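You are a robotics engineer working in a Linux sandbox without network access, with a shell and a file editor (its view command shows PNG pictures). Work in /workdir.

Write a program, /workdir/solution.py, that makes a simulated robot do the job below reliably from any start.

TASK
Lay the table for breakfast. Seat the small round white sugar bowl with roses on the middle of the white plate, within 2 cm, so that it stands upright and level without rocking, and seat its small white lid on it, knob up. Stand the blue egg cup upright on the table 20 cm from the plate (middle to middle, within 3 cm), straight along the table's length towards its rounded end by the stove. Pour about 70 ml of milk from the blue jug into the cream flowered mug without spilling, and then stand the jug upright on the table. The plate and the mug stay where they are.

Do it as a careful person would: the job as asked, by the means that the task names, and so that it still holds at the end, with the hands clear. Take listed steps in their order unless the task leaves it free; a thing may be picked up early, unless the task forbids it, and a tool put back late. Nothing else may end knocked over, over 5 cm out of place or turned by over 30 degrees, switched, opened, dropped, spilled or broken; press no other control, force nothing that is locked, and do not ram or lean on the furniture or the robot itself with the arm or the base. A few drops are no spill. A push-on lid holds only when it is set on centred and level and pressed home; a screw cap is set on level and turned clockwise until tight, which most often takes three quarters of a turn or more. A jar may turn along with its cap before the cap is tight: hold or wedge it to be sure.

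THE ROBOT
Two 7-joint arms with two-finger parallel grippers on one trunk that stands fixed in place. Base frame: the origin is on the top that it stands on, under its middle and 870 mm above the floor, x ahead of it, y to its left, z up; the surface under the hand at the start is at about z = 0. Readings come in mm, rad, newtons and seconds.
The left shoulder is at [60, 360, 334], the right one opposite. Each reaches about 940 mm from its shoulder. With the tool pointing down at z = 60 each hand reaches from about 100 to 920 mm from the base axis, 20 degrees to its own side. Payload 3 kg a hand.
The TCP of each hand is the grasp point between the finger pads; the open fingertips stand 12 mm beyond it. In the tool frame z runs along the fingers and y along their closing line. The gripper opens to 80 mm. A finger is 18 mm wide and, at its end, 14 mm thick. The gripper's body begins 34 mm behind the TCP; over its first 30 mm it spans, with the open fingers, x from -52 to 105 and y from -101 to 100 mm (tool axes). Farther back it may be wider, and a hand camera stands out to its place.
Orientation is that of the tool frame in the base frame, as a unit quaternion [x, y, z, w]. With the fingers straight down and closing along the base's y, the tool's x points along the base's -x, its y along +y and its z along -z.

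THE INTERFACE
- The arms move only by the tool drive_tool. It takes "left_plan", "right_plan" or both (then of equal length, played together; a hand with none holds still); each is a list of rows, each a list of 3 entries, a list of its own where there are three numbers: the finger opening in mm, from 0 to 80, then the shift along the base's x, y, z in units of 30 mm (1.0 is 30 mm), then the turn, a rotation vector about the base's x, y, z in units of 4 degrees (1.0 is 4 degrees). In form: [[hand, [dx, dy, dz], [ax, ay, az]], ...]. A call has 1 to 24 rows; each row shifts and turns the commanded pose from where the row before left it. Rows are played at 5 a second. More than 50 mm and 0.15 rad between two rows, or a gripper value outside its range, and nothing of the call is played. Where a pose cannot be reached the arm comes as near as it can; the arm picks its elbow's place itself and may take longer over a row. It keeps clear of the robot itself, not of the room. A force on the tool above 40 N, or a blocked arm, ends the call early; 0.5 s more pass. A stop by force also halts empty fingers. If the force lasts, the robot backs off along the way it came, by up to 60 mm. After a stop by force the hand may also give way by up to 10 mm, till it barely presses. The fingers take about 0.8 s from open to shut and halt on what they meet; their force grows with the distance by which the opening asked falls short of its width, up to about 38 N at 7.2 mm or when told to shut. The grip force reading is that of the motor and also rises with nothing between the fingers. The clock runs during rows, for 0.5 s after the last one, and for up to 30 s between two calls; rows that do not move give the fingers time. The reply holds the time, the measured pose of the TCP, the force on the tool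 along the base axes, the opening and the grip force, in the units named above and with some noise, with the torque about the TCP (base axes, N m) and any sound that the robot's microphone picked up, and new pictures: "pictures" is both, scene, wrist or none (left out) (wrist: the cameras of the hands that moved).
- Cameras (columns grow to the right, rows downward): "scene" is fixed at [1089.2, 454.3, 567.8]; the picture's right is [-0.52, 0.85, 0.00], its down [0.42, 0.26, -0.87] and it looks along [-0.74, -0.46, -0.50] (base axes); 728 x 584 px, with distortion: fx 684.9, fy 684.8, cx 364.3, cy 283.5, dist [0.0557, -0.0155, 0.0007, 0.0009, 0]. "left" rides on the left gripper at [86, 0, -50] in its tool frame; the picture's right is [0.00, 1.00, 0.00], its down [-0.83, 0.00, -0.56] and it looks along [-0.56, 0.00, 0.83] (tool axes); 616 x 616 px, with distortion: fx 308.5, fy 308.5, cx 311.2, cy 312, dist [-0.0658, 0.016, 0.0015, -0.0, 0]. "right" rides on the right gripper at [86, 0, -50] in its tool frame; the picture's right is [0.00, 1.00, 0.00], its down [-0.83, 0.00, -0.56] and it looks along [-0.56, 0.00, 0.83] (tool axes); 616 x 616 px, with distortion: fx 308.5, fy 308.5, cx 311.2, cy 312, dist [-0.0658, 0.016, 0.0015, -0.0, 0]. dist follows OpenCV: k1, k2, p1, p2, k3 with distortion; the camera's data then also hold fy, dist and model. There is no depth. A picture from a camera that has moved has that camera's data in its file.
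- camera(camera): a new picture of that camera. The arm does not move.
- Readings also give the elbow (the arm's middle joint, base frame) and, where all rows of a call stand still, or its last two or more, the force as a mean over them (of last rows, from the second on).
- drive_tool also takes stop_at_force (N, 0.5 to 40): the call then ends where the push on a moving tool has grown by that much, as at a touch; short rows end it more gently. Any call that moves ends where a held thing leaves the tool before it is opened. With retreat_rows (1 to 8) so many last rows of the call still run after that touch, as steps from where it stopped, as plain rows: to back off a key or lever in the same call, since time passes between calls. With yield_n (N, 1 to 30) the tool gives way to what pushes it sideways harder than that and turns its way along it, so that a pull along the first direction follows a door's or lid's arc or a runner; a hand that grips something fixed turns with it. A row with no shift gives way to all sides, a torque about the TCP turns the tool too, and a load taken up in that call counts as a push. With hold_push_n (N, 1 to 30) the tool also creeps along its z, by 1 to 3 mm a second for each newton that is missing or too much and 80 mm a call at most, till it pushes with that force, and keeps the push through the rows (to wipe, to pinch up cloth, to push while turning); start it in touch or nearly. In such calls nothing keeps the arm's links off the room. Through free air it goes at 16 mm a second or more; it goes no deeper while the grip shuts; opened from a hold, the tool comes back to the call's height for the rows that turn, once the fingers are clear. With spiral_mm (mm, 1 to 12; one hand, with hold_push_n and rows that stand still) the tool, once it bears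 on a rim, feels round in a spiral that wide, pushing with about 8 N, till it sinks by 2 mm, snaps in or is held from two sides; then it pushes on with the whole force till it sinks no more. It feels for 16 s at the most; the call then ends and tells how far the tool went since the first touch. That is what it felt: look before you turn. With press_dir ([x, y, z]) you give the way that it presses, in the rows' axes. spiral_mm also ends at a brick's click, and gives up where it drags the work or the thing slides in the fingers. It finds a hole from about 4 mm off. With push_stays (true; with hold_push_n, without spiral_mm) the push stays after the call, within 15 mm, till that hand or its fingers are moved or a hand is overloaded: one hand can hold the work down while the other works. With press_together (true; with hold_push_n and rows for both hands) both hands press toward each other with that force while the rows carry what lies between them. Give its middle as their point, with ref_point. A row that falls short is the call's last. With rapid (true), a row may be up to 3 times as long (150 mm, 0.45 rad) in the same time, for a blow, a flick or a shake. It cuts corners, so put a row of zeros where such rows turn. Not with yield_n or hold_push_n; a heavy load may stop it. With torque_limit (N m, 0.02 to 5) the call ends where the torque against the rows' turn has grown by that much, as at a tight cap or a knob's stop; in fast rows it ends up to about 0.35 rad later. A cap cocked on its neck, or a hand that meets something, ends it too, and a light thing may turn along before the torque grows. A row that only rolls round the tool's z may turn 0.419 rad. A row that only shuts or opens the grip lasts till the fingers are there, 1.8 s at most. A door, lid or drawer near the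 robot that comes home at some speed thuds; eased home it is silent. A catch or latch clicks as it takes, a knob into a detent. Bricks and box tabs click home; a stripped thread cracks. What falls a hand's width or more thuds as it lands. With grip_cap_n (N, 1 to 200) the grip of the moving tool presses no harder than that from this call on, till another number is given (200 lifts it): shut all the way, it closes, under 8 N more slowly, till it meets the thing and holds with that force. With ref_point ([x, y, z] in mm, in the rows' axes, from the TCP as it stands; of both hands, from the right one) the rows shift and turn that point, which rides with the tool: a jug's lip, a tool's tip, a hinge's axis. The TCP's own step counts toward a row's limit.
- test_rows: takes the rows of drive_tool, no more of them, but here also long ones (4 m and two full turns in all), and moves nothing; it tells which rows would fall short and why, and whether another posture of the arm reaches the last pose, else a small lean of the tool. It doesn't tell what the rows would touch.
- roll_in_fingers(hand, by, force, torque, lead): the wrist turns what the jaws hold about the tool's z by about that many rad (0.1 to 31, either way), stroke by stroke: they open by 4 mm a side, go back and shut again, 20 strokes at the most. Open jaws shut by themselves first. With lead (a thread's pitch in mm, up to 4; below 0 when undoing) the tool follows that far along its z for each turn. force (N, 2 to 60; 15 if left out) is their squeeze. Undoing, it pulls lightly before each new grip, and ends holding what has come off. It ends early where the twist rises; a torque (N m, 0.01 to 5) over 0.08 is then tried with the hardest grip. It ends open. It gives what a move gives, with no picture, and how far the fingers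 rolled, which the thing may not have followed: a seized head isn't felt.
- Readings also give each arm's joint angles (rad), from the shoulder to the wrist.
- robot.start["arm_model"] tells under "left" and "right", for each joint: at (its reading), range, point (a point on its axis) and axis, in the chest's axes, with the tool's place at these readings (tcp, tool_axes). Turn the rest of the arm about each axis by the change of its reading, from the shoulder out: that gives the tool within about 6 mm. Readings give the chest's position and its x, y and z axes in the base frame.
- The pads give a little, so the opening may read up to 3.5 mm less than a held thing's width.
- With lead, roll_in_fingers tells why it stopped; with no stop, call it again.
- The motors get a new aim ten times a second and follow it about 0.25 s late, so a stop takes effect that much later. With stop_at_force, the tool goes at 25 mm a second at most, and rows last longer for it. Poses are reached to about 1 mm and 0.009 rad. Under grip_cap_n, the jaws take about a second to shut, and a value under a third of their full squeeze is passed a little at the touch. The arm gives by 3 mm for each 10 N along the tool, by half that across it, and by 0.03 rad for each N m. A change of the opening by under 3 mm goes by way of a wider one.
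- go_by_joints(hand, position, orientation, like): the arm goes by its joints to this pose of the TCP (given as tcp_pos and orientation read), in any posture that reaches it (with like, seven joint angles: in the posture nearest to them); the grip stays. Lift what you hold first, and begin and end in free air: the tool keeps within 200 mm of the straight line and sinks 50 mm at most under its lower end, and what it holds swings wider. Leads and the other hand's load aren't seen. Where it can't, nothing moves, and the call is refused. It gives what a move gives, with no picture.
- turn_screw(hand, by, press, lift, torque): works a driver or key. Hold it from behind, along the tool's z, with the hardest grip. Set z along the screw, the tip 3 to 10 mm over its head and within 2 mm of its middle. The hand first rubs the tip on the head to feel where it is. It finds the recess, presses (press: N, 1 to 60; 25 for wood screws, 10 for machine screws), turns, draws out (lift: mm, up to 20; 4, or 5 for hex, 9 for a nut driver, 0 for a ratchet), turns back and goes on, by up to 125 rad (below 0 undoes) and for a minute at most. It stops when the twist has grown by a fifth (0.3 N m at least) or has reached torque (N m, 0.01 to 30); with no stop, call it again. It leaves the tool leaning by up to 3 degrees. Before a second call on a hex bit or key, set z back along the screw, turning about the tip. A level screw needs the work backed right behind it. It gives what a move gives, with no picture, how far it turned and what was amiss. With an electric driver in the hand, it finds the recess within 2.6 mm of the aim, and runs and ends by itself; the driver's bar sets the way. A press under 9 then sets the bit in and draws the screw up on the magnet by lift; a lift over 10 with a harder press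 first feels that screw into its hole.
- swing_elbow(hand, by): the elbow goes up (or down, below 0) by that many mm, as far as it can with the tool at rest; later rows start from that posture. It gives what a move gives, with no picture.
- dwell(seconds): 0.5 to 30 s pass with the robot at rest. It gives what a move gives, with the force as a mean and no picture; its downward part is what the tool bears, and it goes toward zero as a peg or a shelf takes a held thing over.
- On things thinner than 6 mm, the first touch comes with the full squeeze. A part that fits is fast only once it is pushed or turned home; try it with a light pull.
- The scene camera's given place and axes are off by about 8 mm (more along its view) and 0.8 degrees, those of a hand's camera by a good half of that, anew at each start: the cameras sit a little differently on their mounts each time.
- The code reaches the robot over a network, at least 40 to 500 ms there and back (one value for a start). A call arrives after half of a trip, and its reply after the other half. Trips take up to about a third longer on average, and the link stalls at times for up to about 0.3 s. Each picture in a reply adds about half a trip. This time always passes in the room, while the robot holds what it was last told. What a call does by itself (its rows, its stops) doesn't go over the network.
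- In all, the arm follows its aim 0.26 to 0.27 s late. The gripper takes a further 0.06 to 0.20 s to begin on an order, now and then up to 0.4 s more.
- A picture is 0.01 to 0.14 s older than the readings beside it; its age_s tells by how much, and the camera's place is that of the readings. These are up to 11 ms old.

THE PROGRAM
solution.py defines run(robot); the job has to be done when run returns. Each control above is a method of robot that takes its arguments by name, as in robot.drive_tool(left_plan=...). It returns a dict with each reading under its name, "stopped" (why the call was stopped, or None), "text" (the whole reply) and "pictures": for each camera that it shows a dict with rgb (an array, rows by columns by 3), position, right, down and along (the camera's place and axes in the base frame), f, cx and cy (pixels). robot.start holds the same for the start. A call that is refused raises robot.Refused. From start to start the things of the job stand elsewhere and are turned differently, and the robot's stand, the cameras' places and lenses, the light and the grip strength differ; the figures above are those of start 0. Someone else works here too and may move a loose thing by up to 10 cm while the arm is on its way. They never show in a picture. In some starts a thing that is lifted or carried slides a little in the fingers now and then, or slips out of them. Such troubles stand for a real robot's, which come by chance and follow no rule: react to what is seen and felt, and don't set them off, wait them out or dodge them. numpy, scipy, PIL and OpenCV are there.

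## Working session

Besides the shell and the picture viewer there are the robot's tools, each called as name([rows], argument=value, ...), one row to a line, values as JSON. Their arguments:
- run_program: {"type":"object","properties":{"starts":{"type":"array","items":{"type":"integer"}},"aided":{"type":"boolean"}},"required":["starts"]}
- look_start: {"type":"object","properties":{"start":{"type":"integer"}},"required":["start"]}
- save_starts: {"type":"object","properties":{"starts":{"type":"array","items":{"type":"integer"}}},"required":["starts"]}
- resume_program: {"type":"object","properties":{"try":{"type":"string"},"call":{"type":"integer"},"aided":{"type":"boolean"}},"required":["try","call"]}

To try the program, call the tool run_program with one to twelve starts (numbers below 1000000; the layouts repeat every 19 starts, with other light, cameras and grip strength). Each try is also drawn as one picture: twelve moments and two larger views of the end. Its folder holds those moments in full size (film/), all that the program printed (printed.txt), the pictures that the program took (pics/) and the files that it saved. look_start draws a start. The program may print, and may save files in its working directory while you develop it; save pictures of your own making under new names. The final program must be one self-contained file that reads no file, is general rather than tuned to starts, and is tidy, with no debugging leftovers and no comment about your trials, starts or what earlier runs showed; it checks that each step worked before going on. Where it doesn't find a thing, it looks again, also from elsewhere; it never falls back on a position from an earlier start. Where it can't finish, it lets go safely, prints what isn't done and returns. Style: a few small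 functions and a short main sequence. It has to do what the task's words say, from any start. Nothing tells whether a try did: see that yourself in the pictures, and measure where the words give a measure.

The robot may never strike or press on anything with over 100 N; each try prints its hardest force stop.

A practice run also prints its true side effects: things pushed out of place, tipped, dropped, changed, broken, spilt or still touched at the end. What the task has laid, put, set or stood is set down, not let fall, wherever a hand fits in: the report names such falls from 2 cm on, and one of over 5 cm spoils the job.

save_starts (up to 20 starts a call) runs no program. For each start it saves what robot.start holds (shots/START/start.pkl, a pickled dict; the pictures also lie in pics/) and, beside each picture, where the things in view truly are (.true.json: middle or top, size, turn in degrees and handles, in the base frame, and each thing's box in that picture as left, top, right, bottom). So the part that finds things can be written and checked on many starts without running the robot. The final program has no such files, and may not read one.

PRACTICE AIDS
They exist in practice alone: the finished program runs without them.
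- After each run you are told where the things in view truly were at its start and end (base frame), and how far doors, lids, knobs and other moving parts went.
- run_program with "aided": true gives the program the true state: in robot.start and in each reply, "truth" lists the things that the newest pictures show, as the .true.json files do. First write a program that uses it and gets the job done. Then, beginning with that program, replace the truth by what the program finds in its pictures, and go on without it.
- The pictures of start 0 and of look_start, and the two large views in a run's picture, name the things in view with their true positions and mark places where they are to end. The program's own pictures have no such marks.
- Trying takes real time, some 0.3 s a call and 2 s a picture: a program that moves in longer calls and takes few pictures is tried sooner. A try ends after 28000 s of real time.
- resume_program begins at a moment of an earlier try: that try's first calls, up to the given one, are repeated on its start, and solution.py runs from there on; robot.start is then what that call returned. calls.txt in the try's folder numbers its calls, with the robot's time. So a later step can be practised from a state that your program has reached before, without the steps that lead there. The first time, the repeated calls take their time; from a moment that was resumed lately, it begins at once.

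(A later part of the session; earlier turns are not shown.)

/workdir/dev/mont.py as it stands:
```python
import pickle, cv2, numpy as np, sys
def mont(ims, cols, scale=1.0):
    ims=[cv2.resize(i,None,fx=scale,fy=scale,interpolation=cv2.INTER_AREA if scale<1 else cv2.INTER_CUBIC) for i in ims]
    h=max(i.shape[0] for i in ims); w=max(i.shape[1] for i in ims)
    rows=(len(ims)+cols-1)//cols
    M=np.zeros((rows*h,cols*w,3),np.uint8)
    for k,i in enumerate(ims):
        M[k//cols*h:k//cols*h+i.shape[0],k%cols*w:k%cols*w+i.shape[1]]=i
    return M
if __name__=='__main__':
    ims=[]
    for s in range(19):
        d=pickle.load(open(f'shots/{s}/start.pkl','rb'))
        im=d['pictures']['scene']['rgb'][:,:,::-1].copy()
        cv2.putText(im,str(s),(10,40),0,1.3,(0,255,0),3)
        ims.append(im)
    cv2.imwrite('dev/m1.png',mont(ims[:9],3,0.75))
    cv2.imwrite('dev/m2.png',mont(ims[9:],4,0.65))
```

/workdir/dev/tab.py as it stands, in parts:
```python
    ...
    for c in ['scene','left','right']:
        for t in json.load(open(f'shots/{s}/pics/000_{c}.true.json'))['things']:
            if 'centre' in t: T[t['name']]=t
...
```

```bash
cd /workdir; for s in 2 5 6; do for c in scene left right; do echo $s $c; python3 -c "
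import json
for t in json.load(open('shots/$s/pics/000_$c.true.json'))['things']: print('   ',t)"; done; done
```

```text
2 scene
    {'name': 'rose sugar bowl', 'centre': [214.0, -600.0, 39.0], 'size': [111.0, 94.0, 78.0], 'yaw': -136.0, 'tilt': 0, 'foot_top_z': [0.0, 78.0], 'box': [144, 321, 212, 387]}
    {'name': 'side plate', 'top': [275.0, -380.0, 6.0], 'size': [117.0, 117.0], 'yaw': -180.0}
    {'name': 'sugar bowl lid', 'centre': [412.0, -590.0, 21.0], 'size': [80.0, 80.0, 42.0], 'yaw': 22.0, 'tilt': 0, 'foot_top_z': [0.0, 42.0], 'box': [141, 418, 207, 463]}
    {'name': 'egg cup', 'centre': [525.0, -354.0, 31.0], 'size': [50.0, 50.0, 62.0], 'yaw': -78.0, 'tilt': 0, 'foot_top_z': [0.0, 62.0], 'box': [354, 421, 398, 491]}
    {'name': 'work table', 'top': [250.0, -190.0, 0.0], 'size': [640.0, 1200.0], 'yaw': -180.0}
    {'name': 'milk jug', 'centre': [74.0, -139.0, 50.0], 'size': [115.0, 75.0, 100.0], 'yaw': -11.0, 'tilt': 0, 'foot_top_z': [0.0, 100.0], 'handles': [[126.0, -149.0, 64.0]], 'box': [420, 265, 459, 326]}
    {'name': 'flowered mug', 'centre': [458.0, -88.0, 32.0], 'size': [111.0, 72.0, 64.0], 'yaw': -35.0, 'tilt': 0, 'foot_top_z': [0.0, 64.0], 'handles': [[498.0, -116.0, 37.0]], 'box': [536, 367, 597, 436]}
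2 left
    {'name': 'rose sugar bowl', 'centre': [214.0, -600.0, 39.0], 'size': [111.0, 94.0, 78.0], 'yaw': -136.0, 'tilt': 0, 'foot_top_z': [0.0, 78.0]}
    {'name': 'side plate', 'top': [275.0, -380.0, 6.0], 'size': [117.0, 117.0], 'yaw': -180.0}
    {'name': 'sugar bowl lid', 'centre': [412.0, -590.0, 21.0], 'size': [80.0, 80.0, 42.0], 'yaw': 22.0, 'tilt': 0, 'foot_top_z': [0.0, 42.0]}
    {'name': 'egg cup', 'centre': [525.0, -354.0, 31.0], 'size': [50.0, 50.0, 62.0], 'yaw': -78.0, 'tilt': 0, 'foot_top_z': [0.0, 62.0], 'box': [53, 202, 115, 249]}
    {'name': 'work table', 'top': [250.0, -190.0, 0.0], 'size': [640.0, 1200.0], 'yaw': -180.0}
    {'name': 'milk jug', 'centre': [74.0, -139.0, 50.0], 'size': [115.0, 75.0, 100.0], 'yaw': -11.0, 'tilt': 0, 'foot_top_z': [0.0, 100.0], 'handles': [[126.0, -149.0, 64.0]]}
    {'name': 'flowered mug', 'centre': [458.0, -88.0, 32.0], 'size': [111.0, 72.0, 64.0], 'yaw': -35.0, 'tilt': 0, 'foot_top_z': [0.0, 64.0], 'handles': [[498.0, -116.0, 37.0]], 'box': [250, 120, 317, 206]}
2 right
    {'name': 'rose sugar bowl', 'centre': [214.0, -600.0, 39.0], 'size': [111.0, 94.0, 78.0], 'yaw': -136.0, 'tilt': 0, 'foot_top_z': [0.0, 78.0], 'box': [410, 286, 497, 370]}
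    {'name': 'side plate', 'top': [275.0, -380.0, 6.0], 'size': [117.0, 117.0], 'yaw': -180.0}
    {'name': 'sugar bowl lid', 'centre': [412.0, -590.0, 21.0], 'size': [80.0, 80.0, 42.0], 'yaw': 22.0, 'tilt': 0, 'foot_top_z': [0.0, 42.0], 'box': [396, 389, 444, 424]}
    {'name': 'egg cup', 'centre': [525.0, -354.0, 31.0], 'size': [50.0, 50.0, 62.0], 'yaw': -78.0, 'tilt': 0, 'foot_top_z': [0.0, 62.0], 'box': [511, 432, 554, 475]}
    {'name': 'work table', 'top': [250.0, -190.0, 0.0], 'size': [640.0, 1200.0], 'yaw': -180.0}
    {'name': 'milk jug', 'centre': [74.0, -139.0, 50.0], 'size': [115.0, 75.0, 100.0], 'yaw': -11.0, 'tilt': 0, 'foot_top_z': [0.0, 100.0], 'handles': [[126.0, -149.0, 64.0]]}
    {'name': 'flowered mug', 'centre': [458.0, -88.0, 32.0], 'size': [111.0, 72.0, 64.0], 'yaw': -35.0, 'tilt': 0, 'foot_top_z': [0.0, 64.0], 'handles': [[498.0, -116.0, 37.0]]}
5 scene
    {'name': 'rose sugar bowl', 'centre': [403.0, -288.0, 39.0], 'size': [111.0, 94.0, 78.0], 'yaw': -71.0, 'tilt': 0, 'foot_top_z': [0.0, 78.0], 'box': [45, 306, 119, 369]}
    {'name': 'side plate', 'top': [291.0, 164.0, 6.0], 'size': [117.0, 117.0], 'yaw': -180.0}
    {'name': 'sugar bowl lid', 'centre': [350.0, -141.0, 21.0], 'size': [80.0, 80.0, 42.0], 'yaw': 82.0, 'tilt': 0, 'foot_top_z': [0.0, 42.0], 'box': [161, 329, 211, 361]}
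    {'name': 'egg cup', 'centre': [440.0, 152.0, 31.0], 'size': [50.0, 50.0, 62.0], 'yaw': -1.0, 'tilt': 0, 'foot_top_z': [0.0, 62.0], 'box': [332, 349, 367, 401]}
    {'name': 'work table', 'top': [250.0, 60.0, 0.0], 'size': [640.0, 1200.0], 'yaw': -180.0}
    {'name': 'milk jug', 'centre': [298.0, 515.0, 50.0], 'size': [115.0, 75.0, 100.0], 'yaw': -51.0, 'tilt': 0, 'foot_top_z': [0.0, 100.0], 'handles': [[332.0, 473.0, 64.0]], 'box': [561, 304, 621, 375]}
    {'name': 'flowered mug', 'centre': [555.0, 400.0, 32.0], 'size': [111.0, 72.0, 64.0], 'yaw': 72.0, 'tilt': 0, 'foot_top_z': [0.0, 64.0], 'handles': [[570.0, 446.0, 37.0]], 'box': [487, 394, 584, 473]}
5 left
    {'name': 'rose sugar bowl', 'centre': [403.0, -288.0, 39.0], 'size': [111.0, 94.0, 78.0], 'yaw': -71.0, 'tilt': 0, 'foot_top_z': [0.0, 78.0]}
    {'name': 'side plate', 'top': [291.0, 164.0, 6.0], 'size': [117.0, 117.0], 'yaw': -180.0}
    {'name': 'sugar bowl lid', 'centre': [350.0, -141.0, 21.0], 'size': [80.0, 80.0, 42.0], 'yaw': 82.0, 'tilt': 0, 'foot_top_z': [0.0, 42.0]}
    {'name': 'egg cup', 'centre': [440.0, 152.0, 31.0], 'size': [50.0, 50.0, 62.0], 'yaw': -1.0, 'tilt': 0, 'foot_top_z': [0.0, 62.0], 'box': [163, 97, 221, 150]}
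    {'name': 'work table', 'top': [250.0, 60.0, 0.0], 'size': [640.0, 1200.0], 'yaw': -180.0}
    {'name': 'milk jug', 'centre': [298.0, 515.0, 50.0], 'size': [115.0, 75.0, 100.0], 'yaw': -51.0, 'tilt': 0, 'foot_top_z': [0.0, 100.0], 'handles': [[332.0, 473.0, 64.0]]}
    {'name': 'flowered mug', 'centre': [555.0, 400.0, 32.0], 'size': [111.0, 72.0, 64.0], 'yaw': 72.0, 'tilt': 0, 'foot_top_z': [0.0, 64.0], 'handles': [[570.0, 446.0, 37.0]], 'box': [354, 183, 433, 250]}
5 right
    {'name': 'rose sugar bowl', 'centre': [403.0, -288.0, 39.0], 'size': [111.0, 94.0, 78.0], 'yaw': -71.0, 'tilt': 0, 'foot_top_z': [0.0, 78.0], 'box': [68, -4, 219, 77]}
    {'name': 'side plate', 'top': [291.0, 164.0, 6.0], 'size': [117.0, 117.0], 'yaw': -180.0}
    {'name': 'sugar bowl lid', 'centre': [350.0, -141.0, 21.0], 'size': [80.0, 80.0, 42.0], 'yaw': 82.0, 'tilt': 0, 'foot_top_z': [0.0, 42.0]}
    {'name': 'egg cup', 'centre': [440.0, 152.0, 31.0], 'size': [50.0, 50.0, 62.0], 'yaw': -1.0, 'tilt': 0, 'foot_top_z': [0.0, 62.0], 'box': [600, 47, 626, 98]}
    {'name': 'work table', 'top': [250.0, 60.0, 0.0], 'size': [640.0, 1200.0], 'yaw': -180.0}
    {'name': 'milk jug', 'centre': [298.0, 515.0, 50.0], 'size': [115.0, 75.0, 100.0], 'yaw': -51.0, 'tilt': 0, 'foot_top_z': [0.0, 100.0], 'handles': [[332.0, 473.0, 64.0]]}
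    {'name': 'flowered mug', 'centre': [555.0, 400.0, 32.0], 'size': [111.0, 72.0, 64.0], 'yaw': 72.0, 'tilt': 0, 'foot_top_z': [0.0, 64.0], 'handles': [[570.0, 446.0, 37.0]]}
6 scene
    {'name': 'rose sugar bowl', 'centre': [244.0, 457.0, 39.0], 'size': [111.0, 94.0, 78.0], 'yaw': -124.0, 'tilt': 0, 'foot_top_z': [0.0, 78.0], 'box': [263, 462, 392, 586]}
    {'name': 'side plate', 'top': [478.0, -44.0, 6.0], 'size': [117.0, 117.0], 'yaw': 0.0}
    {'name': 'sugar bowl lid', 'centre': [407.0, 341.0, 21.0], 'size': [80.0, 80.0, 42.0], 'yaw': 103.0, 'tilt': 0, 'foot_top_z': [0.0, 42.0], 'box': [101, 469, 194, 532]}
    {'name': 'egg cup', 'centre': [335.0, -42.0, 31.0], 'size': [50.0, 50.0, 62.0], 'yaw': 170.0, 'tilt': 0, 'foot_top_z': [0.0, 62.0], 'box': [243, 331, 279, 383]}
    {'name': 'work table', 'top': [250.0, -10.0, 0.0], 'size': [640.0, 1200.0], 'yaw': 0.0}
    {'name': 'milk jug', 'centre': [509.0, -324.0, 50.0], 'size': [115.0, 75.0, 100.0], 'yaw': 145.0, 'tilt': 0, 'foot_top_z': [0.0, 100.0], 'handles': [[466.0, -293.0, 64.0]], 'box': [146, 270, 200, 333]}
    {'name': 'flowered mug', 'centre': [256.0, -389.0, 32.0], 'size': [111.0, 72.0, 64.0], 'yaw': -125.0, 'tilt': 0, 'foot_top_z': [0.0, 64.0], 'handles': [[229.0, -429.0, 37.0]], 'box': [293, 283, 336, 325]}
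    {'name': 'side plate', 'centre': [478.0, -44.0, 10.0], 'size': [200.0, 197.0, 20.0], 'yaw': 0.0, 'tilt': 0, 'foot_top_z': [0.0, 20.0], 'box': [83, 347, 231, 395]}
6 left
    {'name': 'rose sugar bowl', 'centre': [244.0, 457.0, 39.0], 'size': [111.0, 94.0, 78.0], 'yaw': -124.0, 'tilt': 0, 'foot_top_z': [0.0, 78.0], 'box': [421, -4, 531, 42]}
    {'name': 'side plate', 'top': [478.0, -44.0, 6.0], 'size': [117.0, 117.0], 'yaw': 0.0}
    {'name': 'sugar bowl lid', 'centre': [407.0, 341.0, 21.0], 'size': [80.0, 80.0, 42.0], 'yaw': 103.0, 'tilt': 0, 'foot_top_z': [0.0, 42.0], 'box': [312, 114, 374, 181]}
    {'name': 'egg cup', 'centre': [335.0, -42.0, 31.0], 'size': [50.0, 50.0, 62.0], 'yaw': 170.0, 'tilt': 0, 'foot_top_z': [0.0, 62.0], 'box': [-3, 59, 51, 113]}
    {'name': 'work table', 'top': [250.0, -10.0, 0.0], 'size': [640.0, 1200.0], 'yaw': 0.0}
    {'name': 'milk jug', 'centre': [509.0, -324.0, 50.0], 'size': [115.0, 75.0, 100.0], 'yaw': 145.0, 'tilt': 0, 'foot_top_z': [0.0, 100.0], 'handles': [[466.0, -293.0, 64.0]]}
    {'name': 'flowered mug', 'centre': [256.0, -389.0, 32.0], 'size': [111.0, 72.0, 64.0], 'yaw': -125.0, 'tilt': 0, 'foot_top_z': [0.0, 64.0], 'handles': [[229.0, -429.0, 37.0]]}
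    {'name': 'side plate', 'centre': [478.0, -44.0, 10.0], 'size': [200.0, 197.0, 20.0], 'yaw': 0.0, 'tilt': 0, 'foot_top_z': [0.0, 20.0], 'box': [-7, 125, 141, 274]}
6 right
    {'name': 'rose sugar bowl', 'centre': [244.0, 457.0, 39.0], 'size': [111.0, 94.0, 78.0], 'yaw': -124.0, 'tilt': 0, 'foot_top_z': [0.0, 78.0]}
    {'name': 'side plate', 'top': [478.0, -44.0, 6.0], 'size': [117.0, 117.0], 'yaw': 0.0}
    {'name': 'sugar bowl lid', 'centre': [407.0, 341.0, 21.0], 'size': [80.0, 80.0, 42.0], 'yaw': 103.0, 'tilt': 0, 'foot_top_z': [0.0, 42.0]}
    {'name': 'egg cup', 'centre': [335.0, -42.0, 31.0], 'size': [50.0, 50.0, 62.0], 'yaw': 170.0, 'tilt': 0, 'foot_top_z': [0.0, 62.0]}
    {'name': 'work table', 'top': [250.0, -10.0, 0.0], 'size': [640.0, 1200.0], 'yaw': 0.0}
    {'name': 'milk jug', 'centre': [509.0, -324.0, 50.0], 'size': [115.0, 75.0, 100.0], 'yaw': 145.0, 'tilt': 0, 'foot_top_z': [0.0, 100.0], 'handles': [[466.0, -293.0, 64.0]], 'box': [111, 104, 205, 215]}
    {'name': 'flowered mug', 'centre': [256.0, -389.0, 32.0], 'size': [111.0, 72.0, 64.0], 'yaw': -125.0, 'tilt': 0, 'foot_top_z': [0.0, 64.0], 'handles': [[229.0, -429.0, 37.0]]}
    {'name': 'side plate', 'centre': [478.0, -44.0, 10.0], 'size': [200.0, 197.0, 20.0], 'yaw': 0.0, 'tilt': 0, 'foot_top_z': [0.0, 20.0], 'box': [334, 5, 518, 212]}
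```

look_start(start=6)

```text
time: 0.0
left_tcp_pos: [449.0, 295.9, 394.0]
left_orientation: [0.0, 1.0, 0.0, 0.0]
left_contact_force: [0.0, -0.5, -0.8]
left_ft_torque: [0.01, -0.03, -0.01]
left_width: 80.0
left_grasp_force: 0.1
left_joint angles: [0.122, -0.513, 0.035, 2.419, 0.019, 1.236, 0.147]
left_elbow: [-22.1, 366.4, 648.8]
right_tcp_pos: [547.7, -168.7, 368.4]
right_orientation: [0.0, 1.0, 0.0, 0.0]
right_contact_force: [0.2, 0.0, 0.3]
right_ft_torque: [0.05, -0.02, 0.01]
right_width: 79.9
right_grasp_force: 0.0
right_joint angles: [0.269, -0.098, 0.101, 2.087, 0.01, 1.152, 0.365]
right_elbow: [108.7, -336.5, 656.6]
chest position: [-0.1, 0.1, 334.0]
chest axes: [[1.0, 0.0, 0.0], [0.0, 1.0, 0.0], [0.0, 0.0, 1.0]]
pictures: runs/002_start6/pics/000_scene.png, runs/002_start6/pics/000_right.png, runs/002_start6/pics/000_left.png
```

View /workdir/runs/002_start6/pics/000_scene.png

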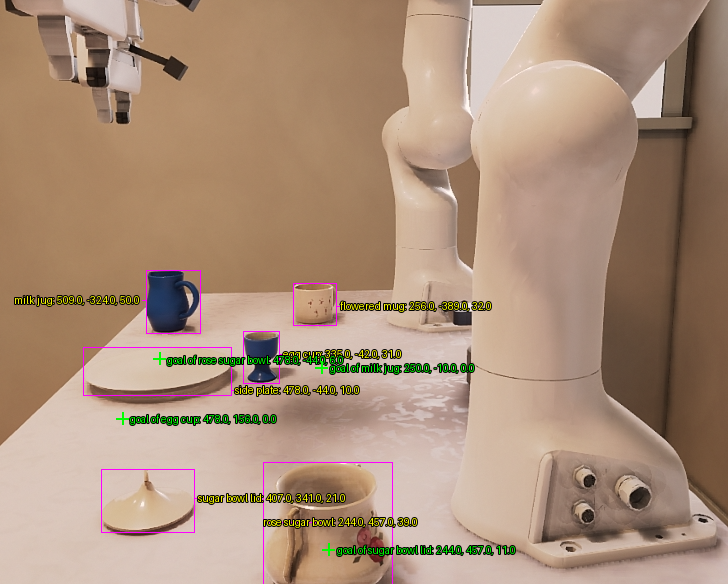

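```bash
cd /workdir; cat > dev/crops.py <<'E'
import pickle, json, cv2, numpy as np, sys
sys.path.insert(0,'dev')
from mont import mont
for name,tag in [('rose sugar bowl','bowl'),('sugar bowl lid','lid'),('milk jug','jug'),('flowered mug','mug'),('egg cup','cup')]:
    ims=[]
    for s in range(19):
        d=pickle.load(open(f'shots/{s}/start.pkl','rb'))
        for c in ['scene','left','right']:
            for t in json.load(open(f'shots/{s}/pics/000_{c}.true.json'))['things']:
                if t['name']==name and 'box' in t:
                    l,tp,r,b=t['box']; im=d['pictures'][c]['rgb'][:,:,::-1]
                    if l<0 or tp<0 or r>im.shape[1] or b>im.shape[0]: continue
                    cx,cy=(l+r)/2,(tp+b)/2; h=max(r-l,b-tp)*0.6
                    k=110/h
                    M=np.array([[k,0,110-k*cx],[0,k,110-k*cy]])
                    cr=cv2.warpAffine(im,M,(220,220),flags=cv2.INTER_CUBIC)
                    cv2.putText(cr,f'{s}{c[0]}',(2,14),0,0.5,(0,160,0),1)
                    ims.append(cr)
    cv2.imwrite(f'dev/c_{tag}.png',mont(ims[:28],7))
E
python3 dev/crops.py
```

```text
(no output)
```

View /workdir/dev/c_bowl.png

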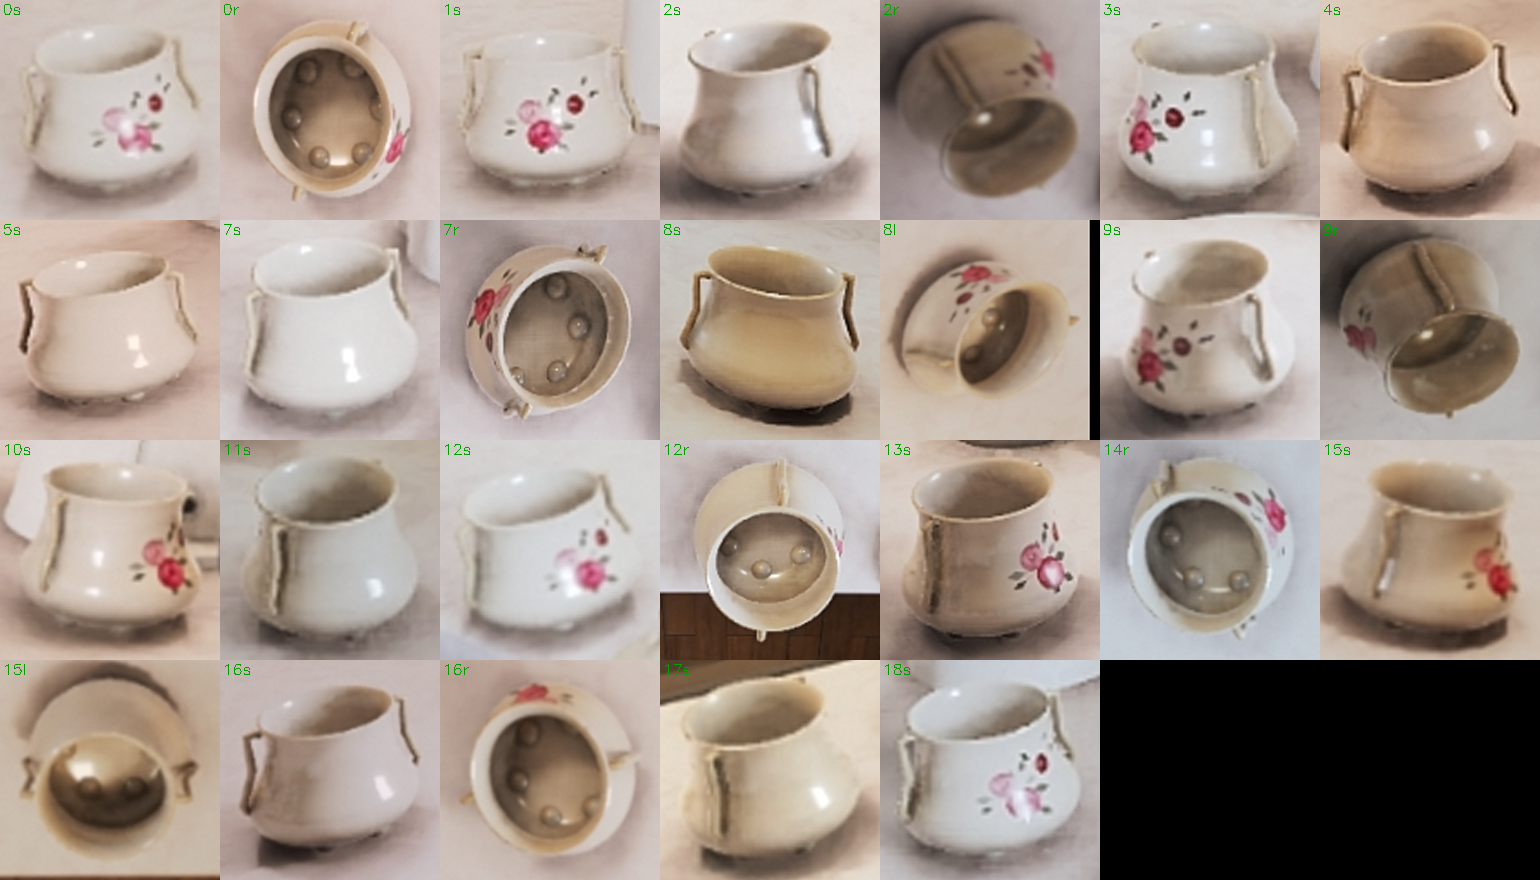

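View /workdir/dev/c_lid.png

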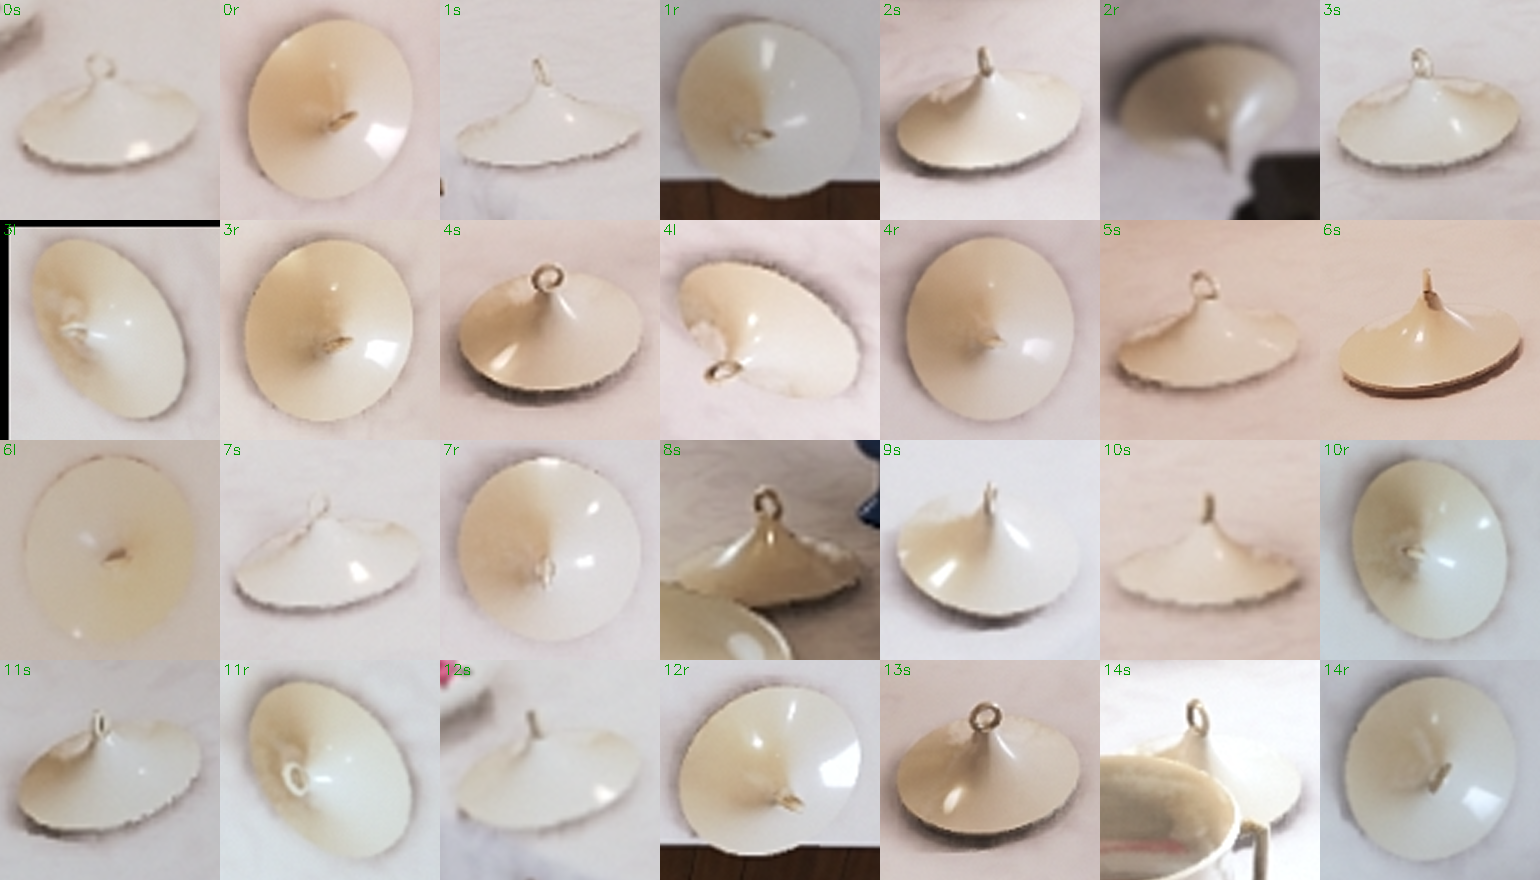

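View /workdir/dev/c_jug.png

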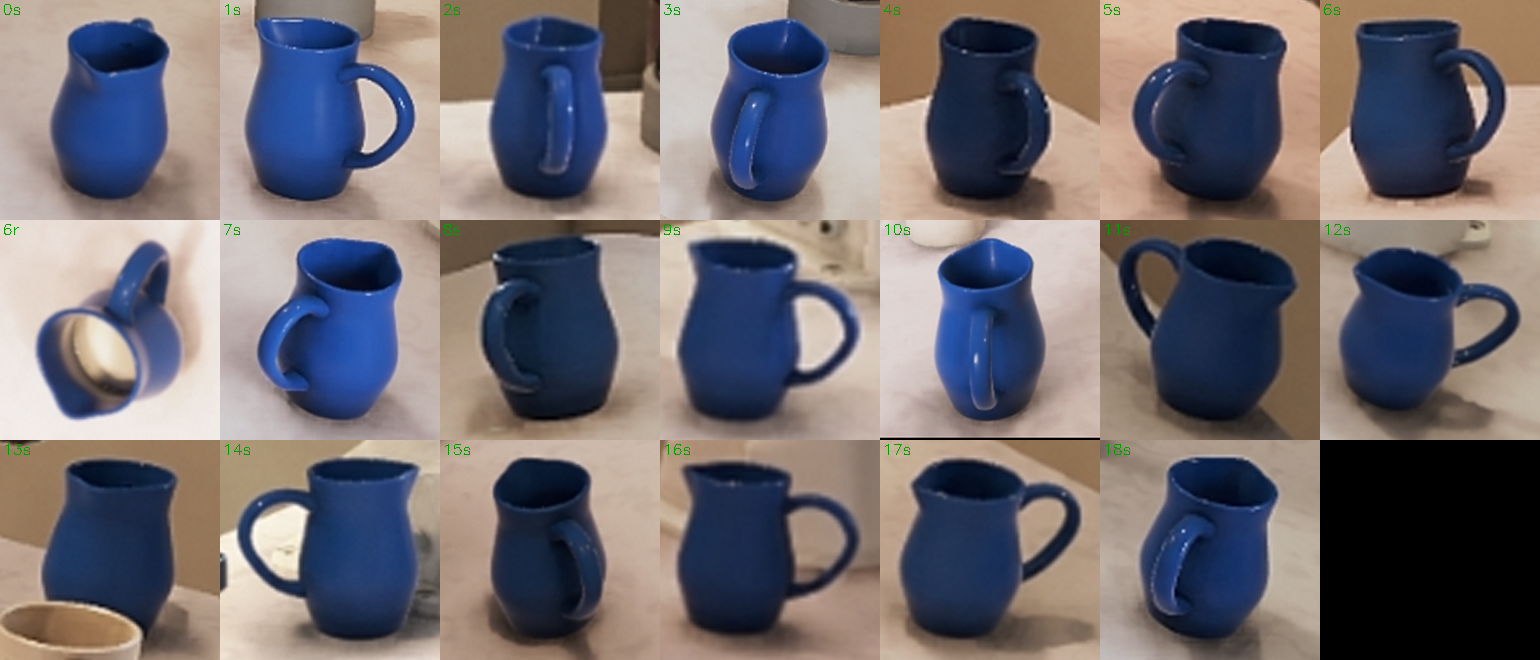

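```bash
cd /workdir
cat > dev/base.py <<'E'
import numpy as np, pickle
from scipy.spatial.transform import Rotation as Rot
DOWN = Rot.from_quat([0, 1, 0, 0])
def aim(yaw, lean=0.0):
    return Rot.from_euler('z', yaw, degrees=True) * Rot.from_euler('y', lean, degrees=True) * DOWN
class Bot:
    def __init__(s, robot):
        s.r = robot; s.now = robot.start; s.grip = {'left': 80., 'right': 80.}; s.log = []
    def pose(s, h):
        return np.array(s.now[h + '_tcp_pos'], float), Rot.from_quat(s.now[h + '_orientation'])
    def move(s, h, p=None, R=None, grip=None, step=40., turn=0.12, still=0, **kw):
        p0, R0 = s.pose(h)
        p = p0 if p is None else np.array(p, float); R = R0 if R is None else R
        if grip is not None: s.grip[h] = grip
        d = p - p0; w = (R * R0.inv()).as_rotvec()
        n = int(max(1, np.ceil(max(np.linalg.norm(d) / step, np.linalg.norm(w) / turn))))
        wt = np.ones(n + 2); wt[0] = wt[-1] = .5
        wt /= wt.sum()
        rows = [[s.grip[h], list(d * k / 30), list(np.degrees(w) * k / 4)] for k in wt] + [[s.grip[h], [0, 0, 0], [0, 0, 0]]] * still
        for i in range(0, len(rows), 24):
            s.now = s.r.drive_tool(**{h + '_plan': rows[i:i + 24]}, **kw)
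            if s.now['stopped']:
                print('STOPPED', s.now['stopped']); break
        q, Q = s.pose(h)
        print(h, 't', s.now['time'], 'err', np.round(q - p, 1), round(np.degrees((Q * R.inv()).magnitude()), 2), 'F', s.now[h + '_contact_force'], 'w', s.now[h + '_width'], s.now[h + '_grasp_force'])
        return s.now
    def fingers(s, h, g, n=1, **kw):
        s.grip[h] = g
        s.now = s.r.drive_tool(**{h + '_plan': [[g, [0, 0, 0], [0, 0, 0]]] * n}, **kw)
        print(h, 'fingers', g, '->', s.now[h + '_width'], s.now[h + '_grasp_force'], s.now[h + '_contact_force'], s.now['stopped'])
    def snap(s, h, tag='', cam=None):
        r = s.r.camera(camera=cam or h)
        pic = r['pictures'][cam or h]
        s.log.append(dict(tag=tag, cam=cam or h, pic=pic, tcp=s.now[h + '_tcp_pos'], quat=s.now[h + '_orientation'], truth=r.get('truth'), width=s.now[h + '_width']))
        return r
    def view(s, h, target, dist, yaw, elev):
        """camera at dist from target, optical axis through target, elev = angle of the axis from straight down (towards yaw)"""
        R = aim(yaw, 34.2 - elev)
        ax = R.apply([-0.562, 0, 0.827])
        s.move(h, np.array(target) - ax * dist - R.apply([86, 0, -50]), R, still=1)
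    def save(s):
        pickle.dump(s.log, open('log.pkl', 'wb'))
def things(reply):
    T = {}
    for t in reply['truth']['things'] if isinstance(reply['truth'], dict) else reply['truth']:
        k = {'rose sugar bowl': 'bowl', 'sugar bowl lid': 'lid', 'egg cup': 'cup', 'milk jug': 'jug', 'flowered mug': 'mug', 'side plate': 'plate', 'work table': 'table'}.get(t['name'], t['name'])
        T[k] = (np.array(t.get('centre', t.get('top')), float), t['yaw'], t)
    return T
E
cat > dev/e1.py <<'E'
def run(robot):
    b = Bot(robot)
    print(type(robot.start['truth']), str(robot.start['truth'])[:300])
    T = things(robot.start)
    print(robot.test_rows(left_plan=[[80, [0, 0, -5], [0, 0, 20]], [80, [30, 0, 0], [0, 0, 0]]]))
    b.move('left', [400, 380, 380], aim(0))
    for k in ['bowl', 'lid', 'plate']:
        p = T[k][0]
        for dist, yaw, el in [(230, 0, 0), (230, 60, 0), (230, -60, 20), (230, 0, 50), (230, 60, 50)]:
            if k == 'plate' and el == 50: continue
            b.view('right', p, dist, yaw, el); r = b.snap('right', k)
    print(r['text']); print(r.keys())
    b.move('right', [400, -380, 380], aim(0))
    for k in ['jug', 'mug', 'cup']:
        p = T[k][0]
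        for dist, yaw, el in [(240, 0, 0), (240, -60, 0), (240, -90, 30), (240, -90, 50)]:
            b.view('left', p, dist, yaw, el); b.snap('left', k)
    for t in [1, 1, 1, 5, 5, 5, 30, 30]:
        r = robot.dwell(seconds=t); print(t, r['left_contact_force'], r['right_contact_force'], r['left_ft_torque'])
    print(r['text'])
    b.save()
E
cat dev/base.py dev/e1.py > solution.py
```

```text
(no output)
```

run_program(starts=[0], aided=true)

```text
start 0: the program ran to its end; ended at 188 s after 61 calls; force stops 0; side effects: none; picture: runs/003_start0/film.png
truly, at the start (base frame, mm): rose sugar bowl middle [330.0, -481.0, 39.0], turned 155.0 degrees; side plate top [332.0, -149.0, 6.0], turned -180.0 degrees; sugar bowl lid middle [364.0, -340.0, 21.0], turned 121.0 degrees; egg cup middle [530.0, 69.0, 31.0], turned 0.0 degrees; work table top [250.0, -40.0, 0.0], turned -180.0 degrees; milk jug middle [314.0, 202.0, 50.0], turned -175.0 degrees; flowered mug middle [514.0, 369.0, 32.0], turned 129.0 degrees; side plate middle [332.0, -149.0, 10.0], turned -180.0 degrees
truly, at the end (base frame, mm): rose sugar bowl middle [330.0, -481.0, 39.0], turned 155.0 degrees; side plate top [332.0, -149.0, 6.0], turned -180.0 degrees; sugar bowl lid middle [364.0, -340.0, 21.0], turned 121.0 degrees; egg cup middle [530.0, 69.0, 31.0], turned 0.0 degrees; work table top [250.0, -40.0, 0.0], turned -180.0 degrees; milk jug middle [314.0, 202.0, 50.0], turned -175.0 degrees; flowered mug middle [514.0, 369.0, 32.0], turned 129.0 degrees; side plate middle [332.0, -149.0, 10.0], turned -180.0 degrees
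12.8] 94.73 F [0.2, -0.2, 0.5] w 80.3 0.1
right t 50.7 err [ 0.4  0.1 -0.3] 0.29 F [-0.5, 0.5, 0.9] w 80.3 0.2
right t 55.2 err [0.3 0.5 0. ] 0.29 F [-0.3, -0.1, -0.1] w 80.3 0.1
right t 61.2 err [0.4 0.3 0.4] 0.37 F [-0.5, 0.0, 0.6] w 80.3 0.0
taken
dict_keys(['stopped', 'text', 'taken', 'truth', 'pictures'])
right t 65.1 err [ 0.  -1.6  0.9] 0.54 F [0.2, -0.3, -0.3] w 80.3 0.0
left t 68.2 err [ 2.8  1.  -0.5] 0.19 F [1.1, 0.0, -0.3] w 80.1 0.0
left t 72.3 err [-0.7 -0.5  0.8] 0.08 F [0.0, -0.1, 0.0] w 80.1 0.1
left t 76.2 err [ 0.5  0.8 -0.1] 0.27 F [0.0, -0.1, -1.5] w 80.1 0.1
left t 79.8 err [-0.3 -7.7  3.7] 3.16 F [-0.1, -0.2, 0.1] w 80.1 0.1
left t 81.8 err [-243.3  -87.2    1.2] 98.97 F [0.5, 0.6, 0.3] w 80.1 0.1
left t 83.7 err [-221.8  -49.9    1.2] 55.11 F [-0.6, 0.2, 0.7] w 80.1 0.0
left t 85.7 err [-2.003e+02 -1.251e+02 -2.000e-01] 16.88 F [0.1, -1.1, 0.4] w 80.1 0.1
left t 87.7 err [-200.3 -174.7   21.9] 3.15 F [-0.2, -0.9, 0.2] w 80.1 0.0
left t 89.8 err [-251.2  205.9    1.7] 96.13 F [0.3, 0.0, 0.8] w 80.1 0.0
left t 94.1 err [ 0.9 -0.8 -0.9] 0.19 F [0.1, -0.3, 0.0] w 80.1 0.1
left t 97.9 err [-0.7  1.6  0.5] 0.36 F [-1.1, 0.8, 0.6] w 80.1 0.0
left t 100.9 err [ 1.2 -1.2 -0.2] 0.24 F [0.1, -1.3, 0.3] w 80.1 0.0
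1 [-0.1, -0.1, -0.2] [0.5, 0.8, 0.1] [0.02, 0.02, 0.0]
1 [0.8, -0.9, -0.4] [-0.3, -0.2, 0.7] [0.0, 0.0, 0.02]
1 [-0.7, -0.3, 0.0] [-0.5, -0.5, 0.5] [-0.01, -0.01, 0.01]
5 [-1.0, -0.3, -0.7] [-0.5, -0.6, -0.2] [0.03, -0.02, 0.0]
5 [-0.4, -0.1, 0.1] [-0.5, 0.3, -0.2] [0.01, -0.02, 0.01]
5 [0.2, -0.3, -1.0] [0.1, 0.5, -0.8] [-0.04, 0.0, 0.02]
30 [-0.4, 0.3, 0.0] [-0.7, -1.0, -0.1] [-0.04, 0.0, 0.03]
30 [1.0, -0.4, 0.0] [0.6, -0.1, -0.2] [0.02, 0.03, 0.02]
time: 187.8
left_tcp_pos: [531.2, 155.2, 160.4]
left_orientation: [0.701, 0.7, -0.099, 0.098]
left_contact_force: [1.0, -0.4, 0.0]
left_mean force: [-0.05, -0.02, -0.03]
left_ft_torque: [0.02, 0.03, 0.02]
left_width: 80.1
left_grasp_force: 0.0
left_joint angles: [-1.438, -0.749, 1.745, 2.311, 1.267, 1.066, -2.066]
left_elbow: [109.9, 125.9, 556.1]
right_tcp_pos: [400.0, -381.2, 380.6]
right_orientation: [-0.001, 1.0, -0.002, 0.003]
right_contact_force: [0.6, -0.1, -0.2]
right_mean force: [-0.02, 0.01, 0.05]
right_ft_torque: [0.0, 0.01, 0.02]
right_width: 80.3
right_grasp_force: 0.1
right_joint angles: [-0.895, -0.906, 0.656, 2.555, 0.506, 1.395, -0.546]
right_elbow: [-30.7, -168.0, 581.0]
chest position: [0.0, -0.0, 334.1]
chest axes: [[1.0, 0.0, 0.0], [0.0, 1.0, 0.0], [0.0, 0.0, 1.0]]
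```

```bash
cd /workdir; ls runs/003_start0; head -c 2500 runs/003_start0/printed.txt; echo; sed -n 30,50p runs/003_start0/calls.txt | cut -c1-300
cat > dev/show.py <<'E'
import pickle, cv2, sys, numpy as np
sys.path.insert(0,'dev')
from mont import mont
L=pickle.load(open(sys.argv[1]+'/log.pkl','rb'))
idx=eval(sys.argv[2]); cols=int(sys.argv[3]); sc=float(sys.argv[4])
ims=[]
for i in idx:
    if i>=len(L): break
    im=L[i]['pic']['rgb'][:,:,::-1].copy()
    if len(sys.argv)>5:
        h=int(sys.argv[5]); im=im[312-h:312+h,311-h:311+h].copy()
    cv2.putText(im,f"{i} {L[i]['tag']}",(5,20),0,0.6,(0,160,0),2)
    ims.append(im)
cv2.imwrite('dev/show.png',mont(ims,cols,sc))
E
python3 dev/show.py runs/003_start0 "range(10)" 5 1.2 150
```

```text
calls.txt
film
film.png
log.pkl
pics
printed.txt
solution.py
<class 'list'> [{'name': 'rose sugar bowl', 'centre': [330.0, -481.0, 39.0], 'size': [111.0, 94.0, 78.0], 'yaw': 155.0, 'tilt': 0, 'foot_top_z': [0.0, 78.0]}, {'name': 'side plate', 'top': [332.0, -149.0, 6.0], 'size': [117.0, 117.0], 'yaw': -180.0}, {'name': 'sugar bowl lid', 'centre': [364.0, -340.0, 21.0], 'siz
{'stopped': None, 'text': 'left hand would fall short: row 2 (row 2: the arm is stretched; short by 657.0 mm and 0.0 rad; no clear posture reaches the last pose from here)', 'left hand would fall short': 'row 2 (row 2: the arm is stretched; short by 657.0 mm and 0.0 rad; no clear posture reaches the last pose from here)', 'truth': [{'name': 'rose sugar bowl', 'centre': [330.0, -481.0, 39.0], 'size': [111.0, 94.0, 78.0], 'yaw': 155.0, 'tilt': 0, 'foot_top_z': [0.0, 78.0]}, {'name': 'side plate', 'top': [332.0, -149.0, 6.0], 'size': [117.0, 117.0], 'yaw': -180.0}, {'name': 'sugar bowl lid', 'centre': [364.0, -340.0, 21.0], 'size': [80.0, 80.0, 42.0], 'yaw': 121.0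, 'tilt': 0, 'foot_top_z': [0.0, 42.0]}, {'name': 'egg cup', 'centre': [530.0, 69.0, 31.0], 'size': [50.0, 50.0, 62.0], 'yaw': 0.0, 'tilt': 0, 'foot_top_z': [0.0, 62.0]}, {'name': 'work table', 'top': [250.0, -40.0, 0.0], 'size': [640.0, 1200.0], 'yaw': -180.0}, {'name': 'milk jug', 'centre': [314.0, 202.0, 50.0], 'size': [115.0, 75.0, 100.0], 'yaw': -175.0, 'tilt': 0, 'foot_top_z': [0.0, 100.0], 'handles': [[261.0, 198.0, 64.0]]}, {'name': 'flowered mug', 'centre': [514.0, 369.0, 32.0], 'size': [111.0, 72.0, 64.0], 'yaw': 129.0, 'tilt': 0, 'foot_top_z': [0.0, 64.0], 'handles': [[484.0, 407.0, 37.0]]}, {'name': 'side plate', 'centre': [332.0, -149.0, 10.0], 'size': [200.0, 197.0, 20.0], 'yaw': -180.0, 'tilt': 0, 'foot_top_z': [0.0, 20.0]}], 'pictures': {}}
left t 4.0 err [-2.3 -0.7 -0.7] 0.16 F [0.8, -0.1, 0.6] w 80.1 0.1
right t 6.7 err [ 0.6 -1.7  1. ] 0.28 F [-0.8, 0.3, -0.2] w 80.3 0.1
right t 10.9 err [-1.3  1.5 -1.1] 0.3 F [0.3, -0.9, 0.3] w 80.3 0.1
right t 16.9 err [-0.2 -0.4  0.7] 0.25 F [0.1, 0.1, -0.3] w 80.3 0.1
right t 20.7 err [38.3  2.1 11.8] 32.43 F [0.0, 0.5, 0.4] w 80.3 0.0
right t 25.8 err [-0.1  1.  -0.3] 0.18 F [0.2, -0.1, 0.5] w 80.3 0.0
right t 30.6 err [-0.8 -0.1  0.4] 0.36 F [0.6, -0.3, -0.7] w 80.3 0.0
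right t 35.3 err [ 0.4 -0.5  0. ] 0.39 F [0.7, 0.0, -0.6] w 80.3 0.1
right t 41.3 err [-0.8 -0.9 -0.3] 0.25 F [-0.8, 0.5, -0.1] w 80.3 0.0
right t 44.7 err [42.8  3.3 12.9] 38.14 F [-0.1, 0.8, 0.5] w 80.3 0.0
right t 46.9 err [ 3.1 72.5 12.8] 94.73 F [0.2, -0.2, 0.5]
30 68.2 s drive_tool
31 68.7 s camera
32 72.3 s drive_tool
33 72.8 s camera
34 76.2 s drive_tool
35 76.6 s camera
36 79.8 s drive_tool
37 80.3 s camera
38 81.8 s drive_tool
39 82.3 s camera
40 83.7 s drive_tool
41 84.2 s camera
42 85.7 s drive_tool
43 86.2 s camera
44 87.7 s drive_tool
45 88.2 s camera
46 89.8 s drive_tool
47 90.4 s camera
48 94.1 s drive_tool
49 94.7 s camera
50 97.9 s drive_tool
```

View /workdir/dev/show.png

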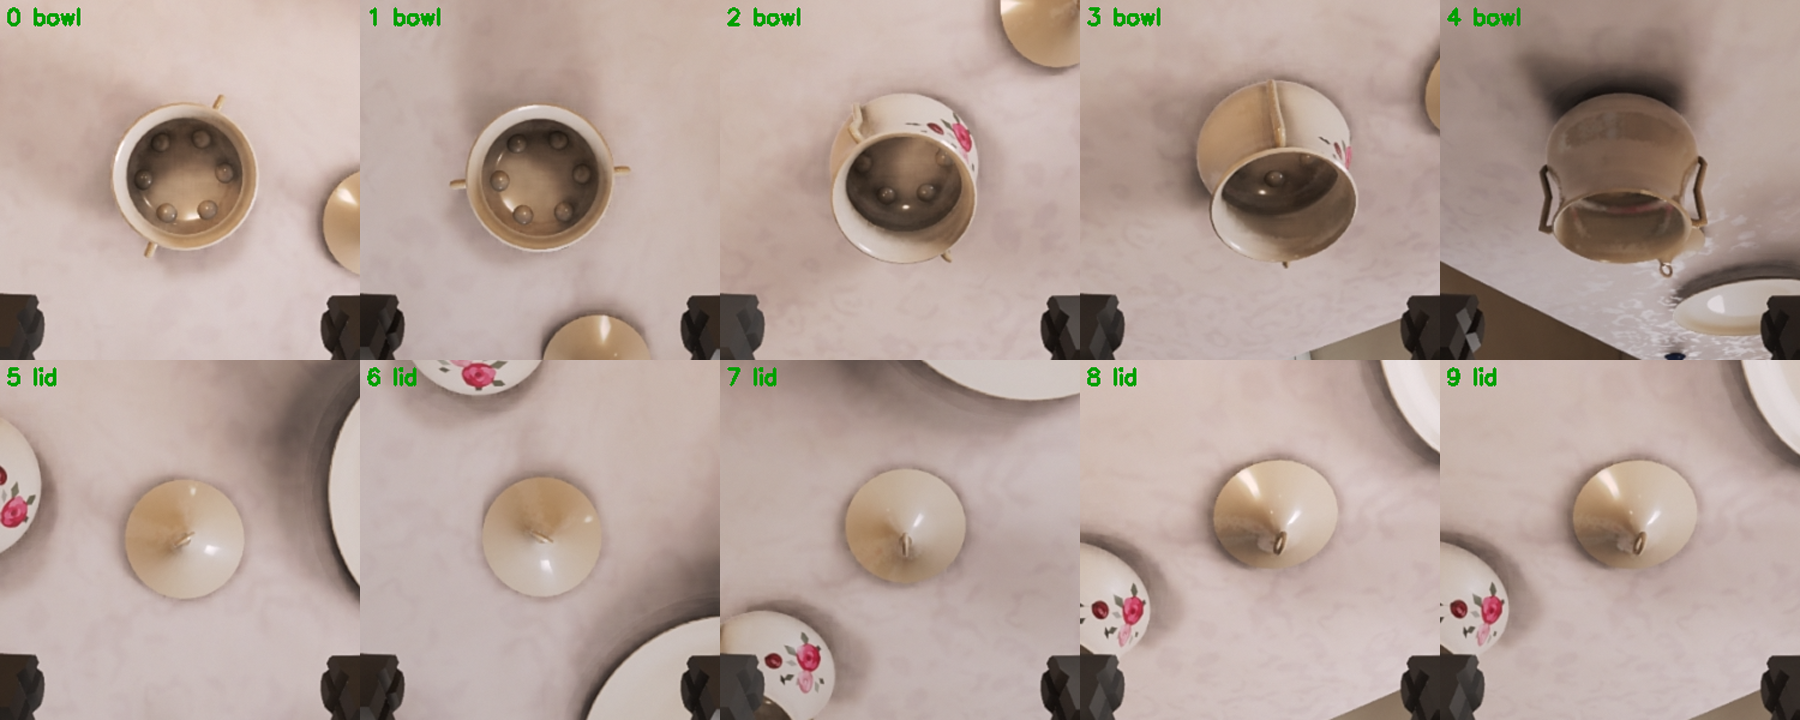

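```bash
cd /workdir; python3 dev/show.py runs/003_start0 "[10,11,13,14,15,16,22,23,24,17]" 5 1.1 160
```

```text
(no output)
```

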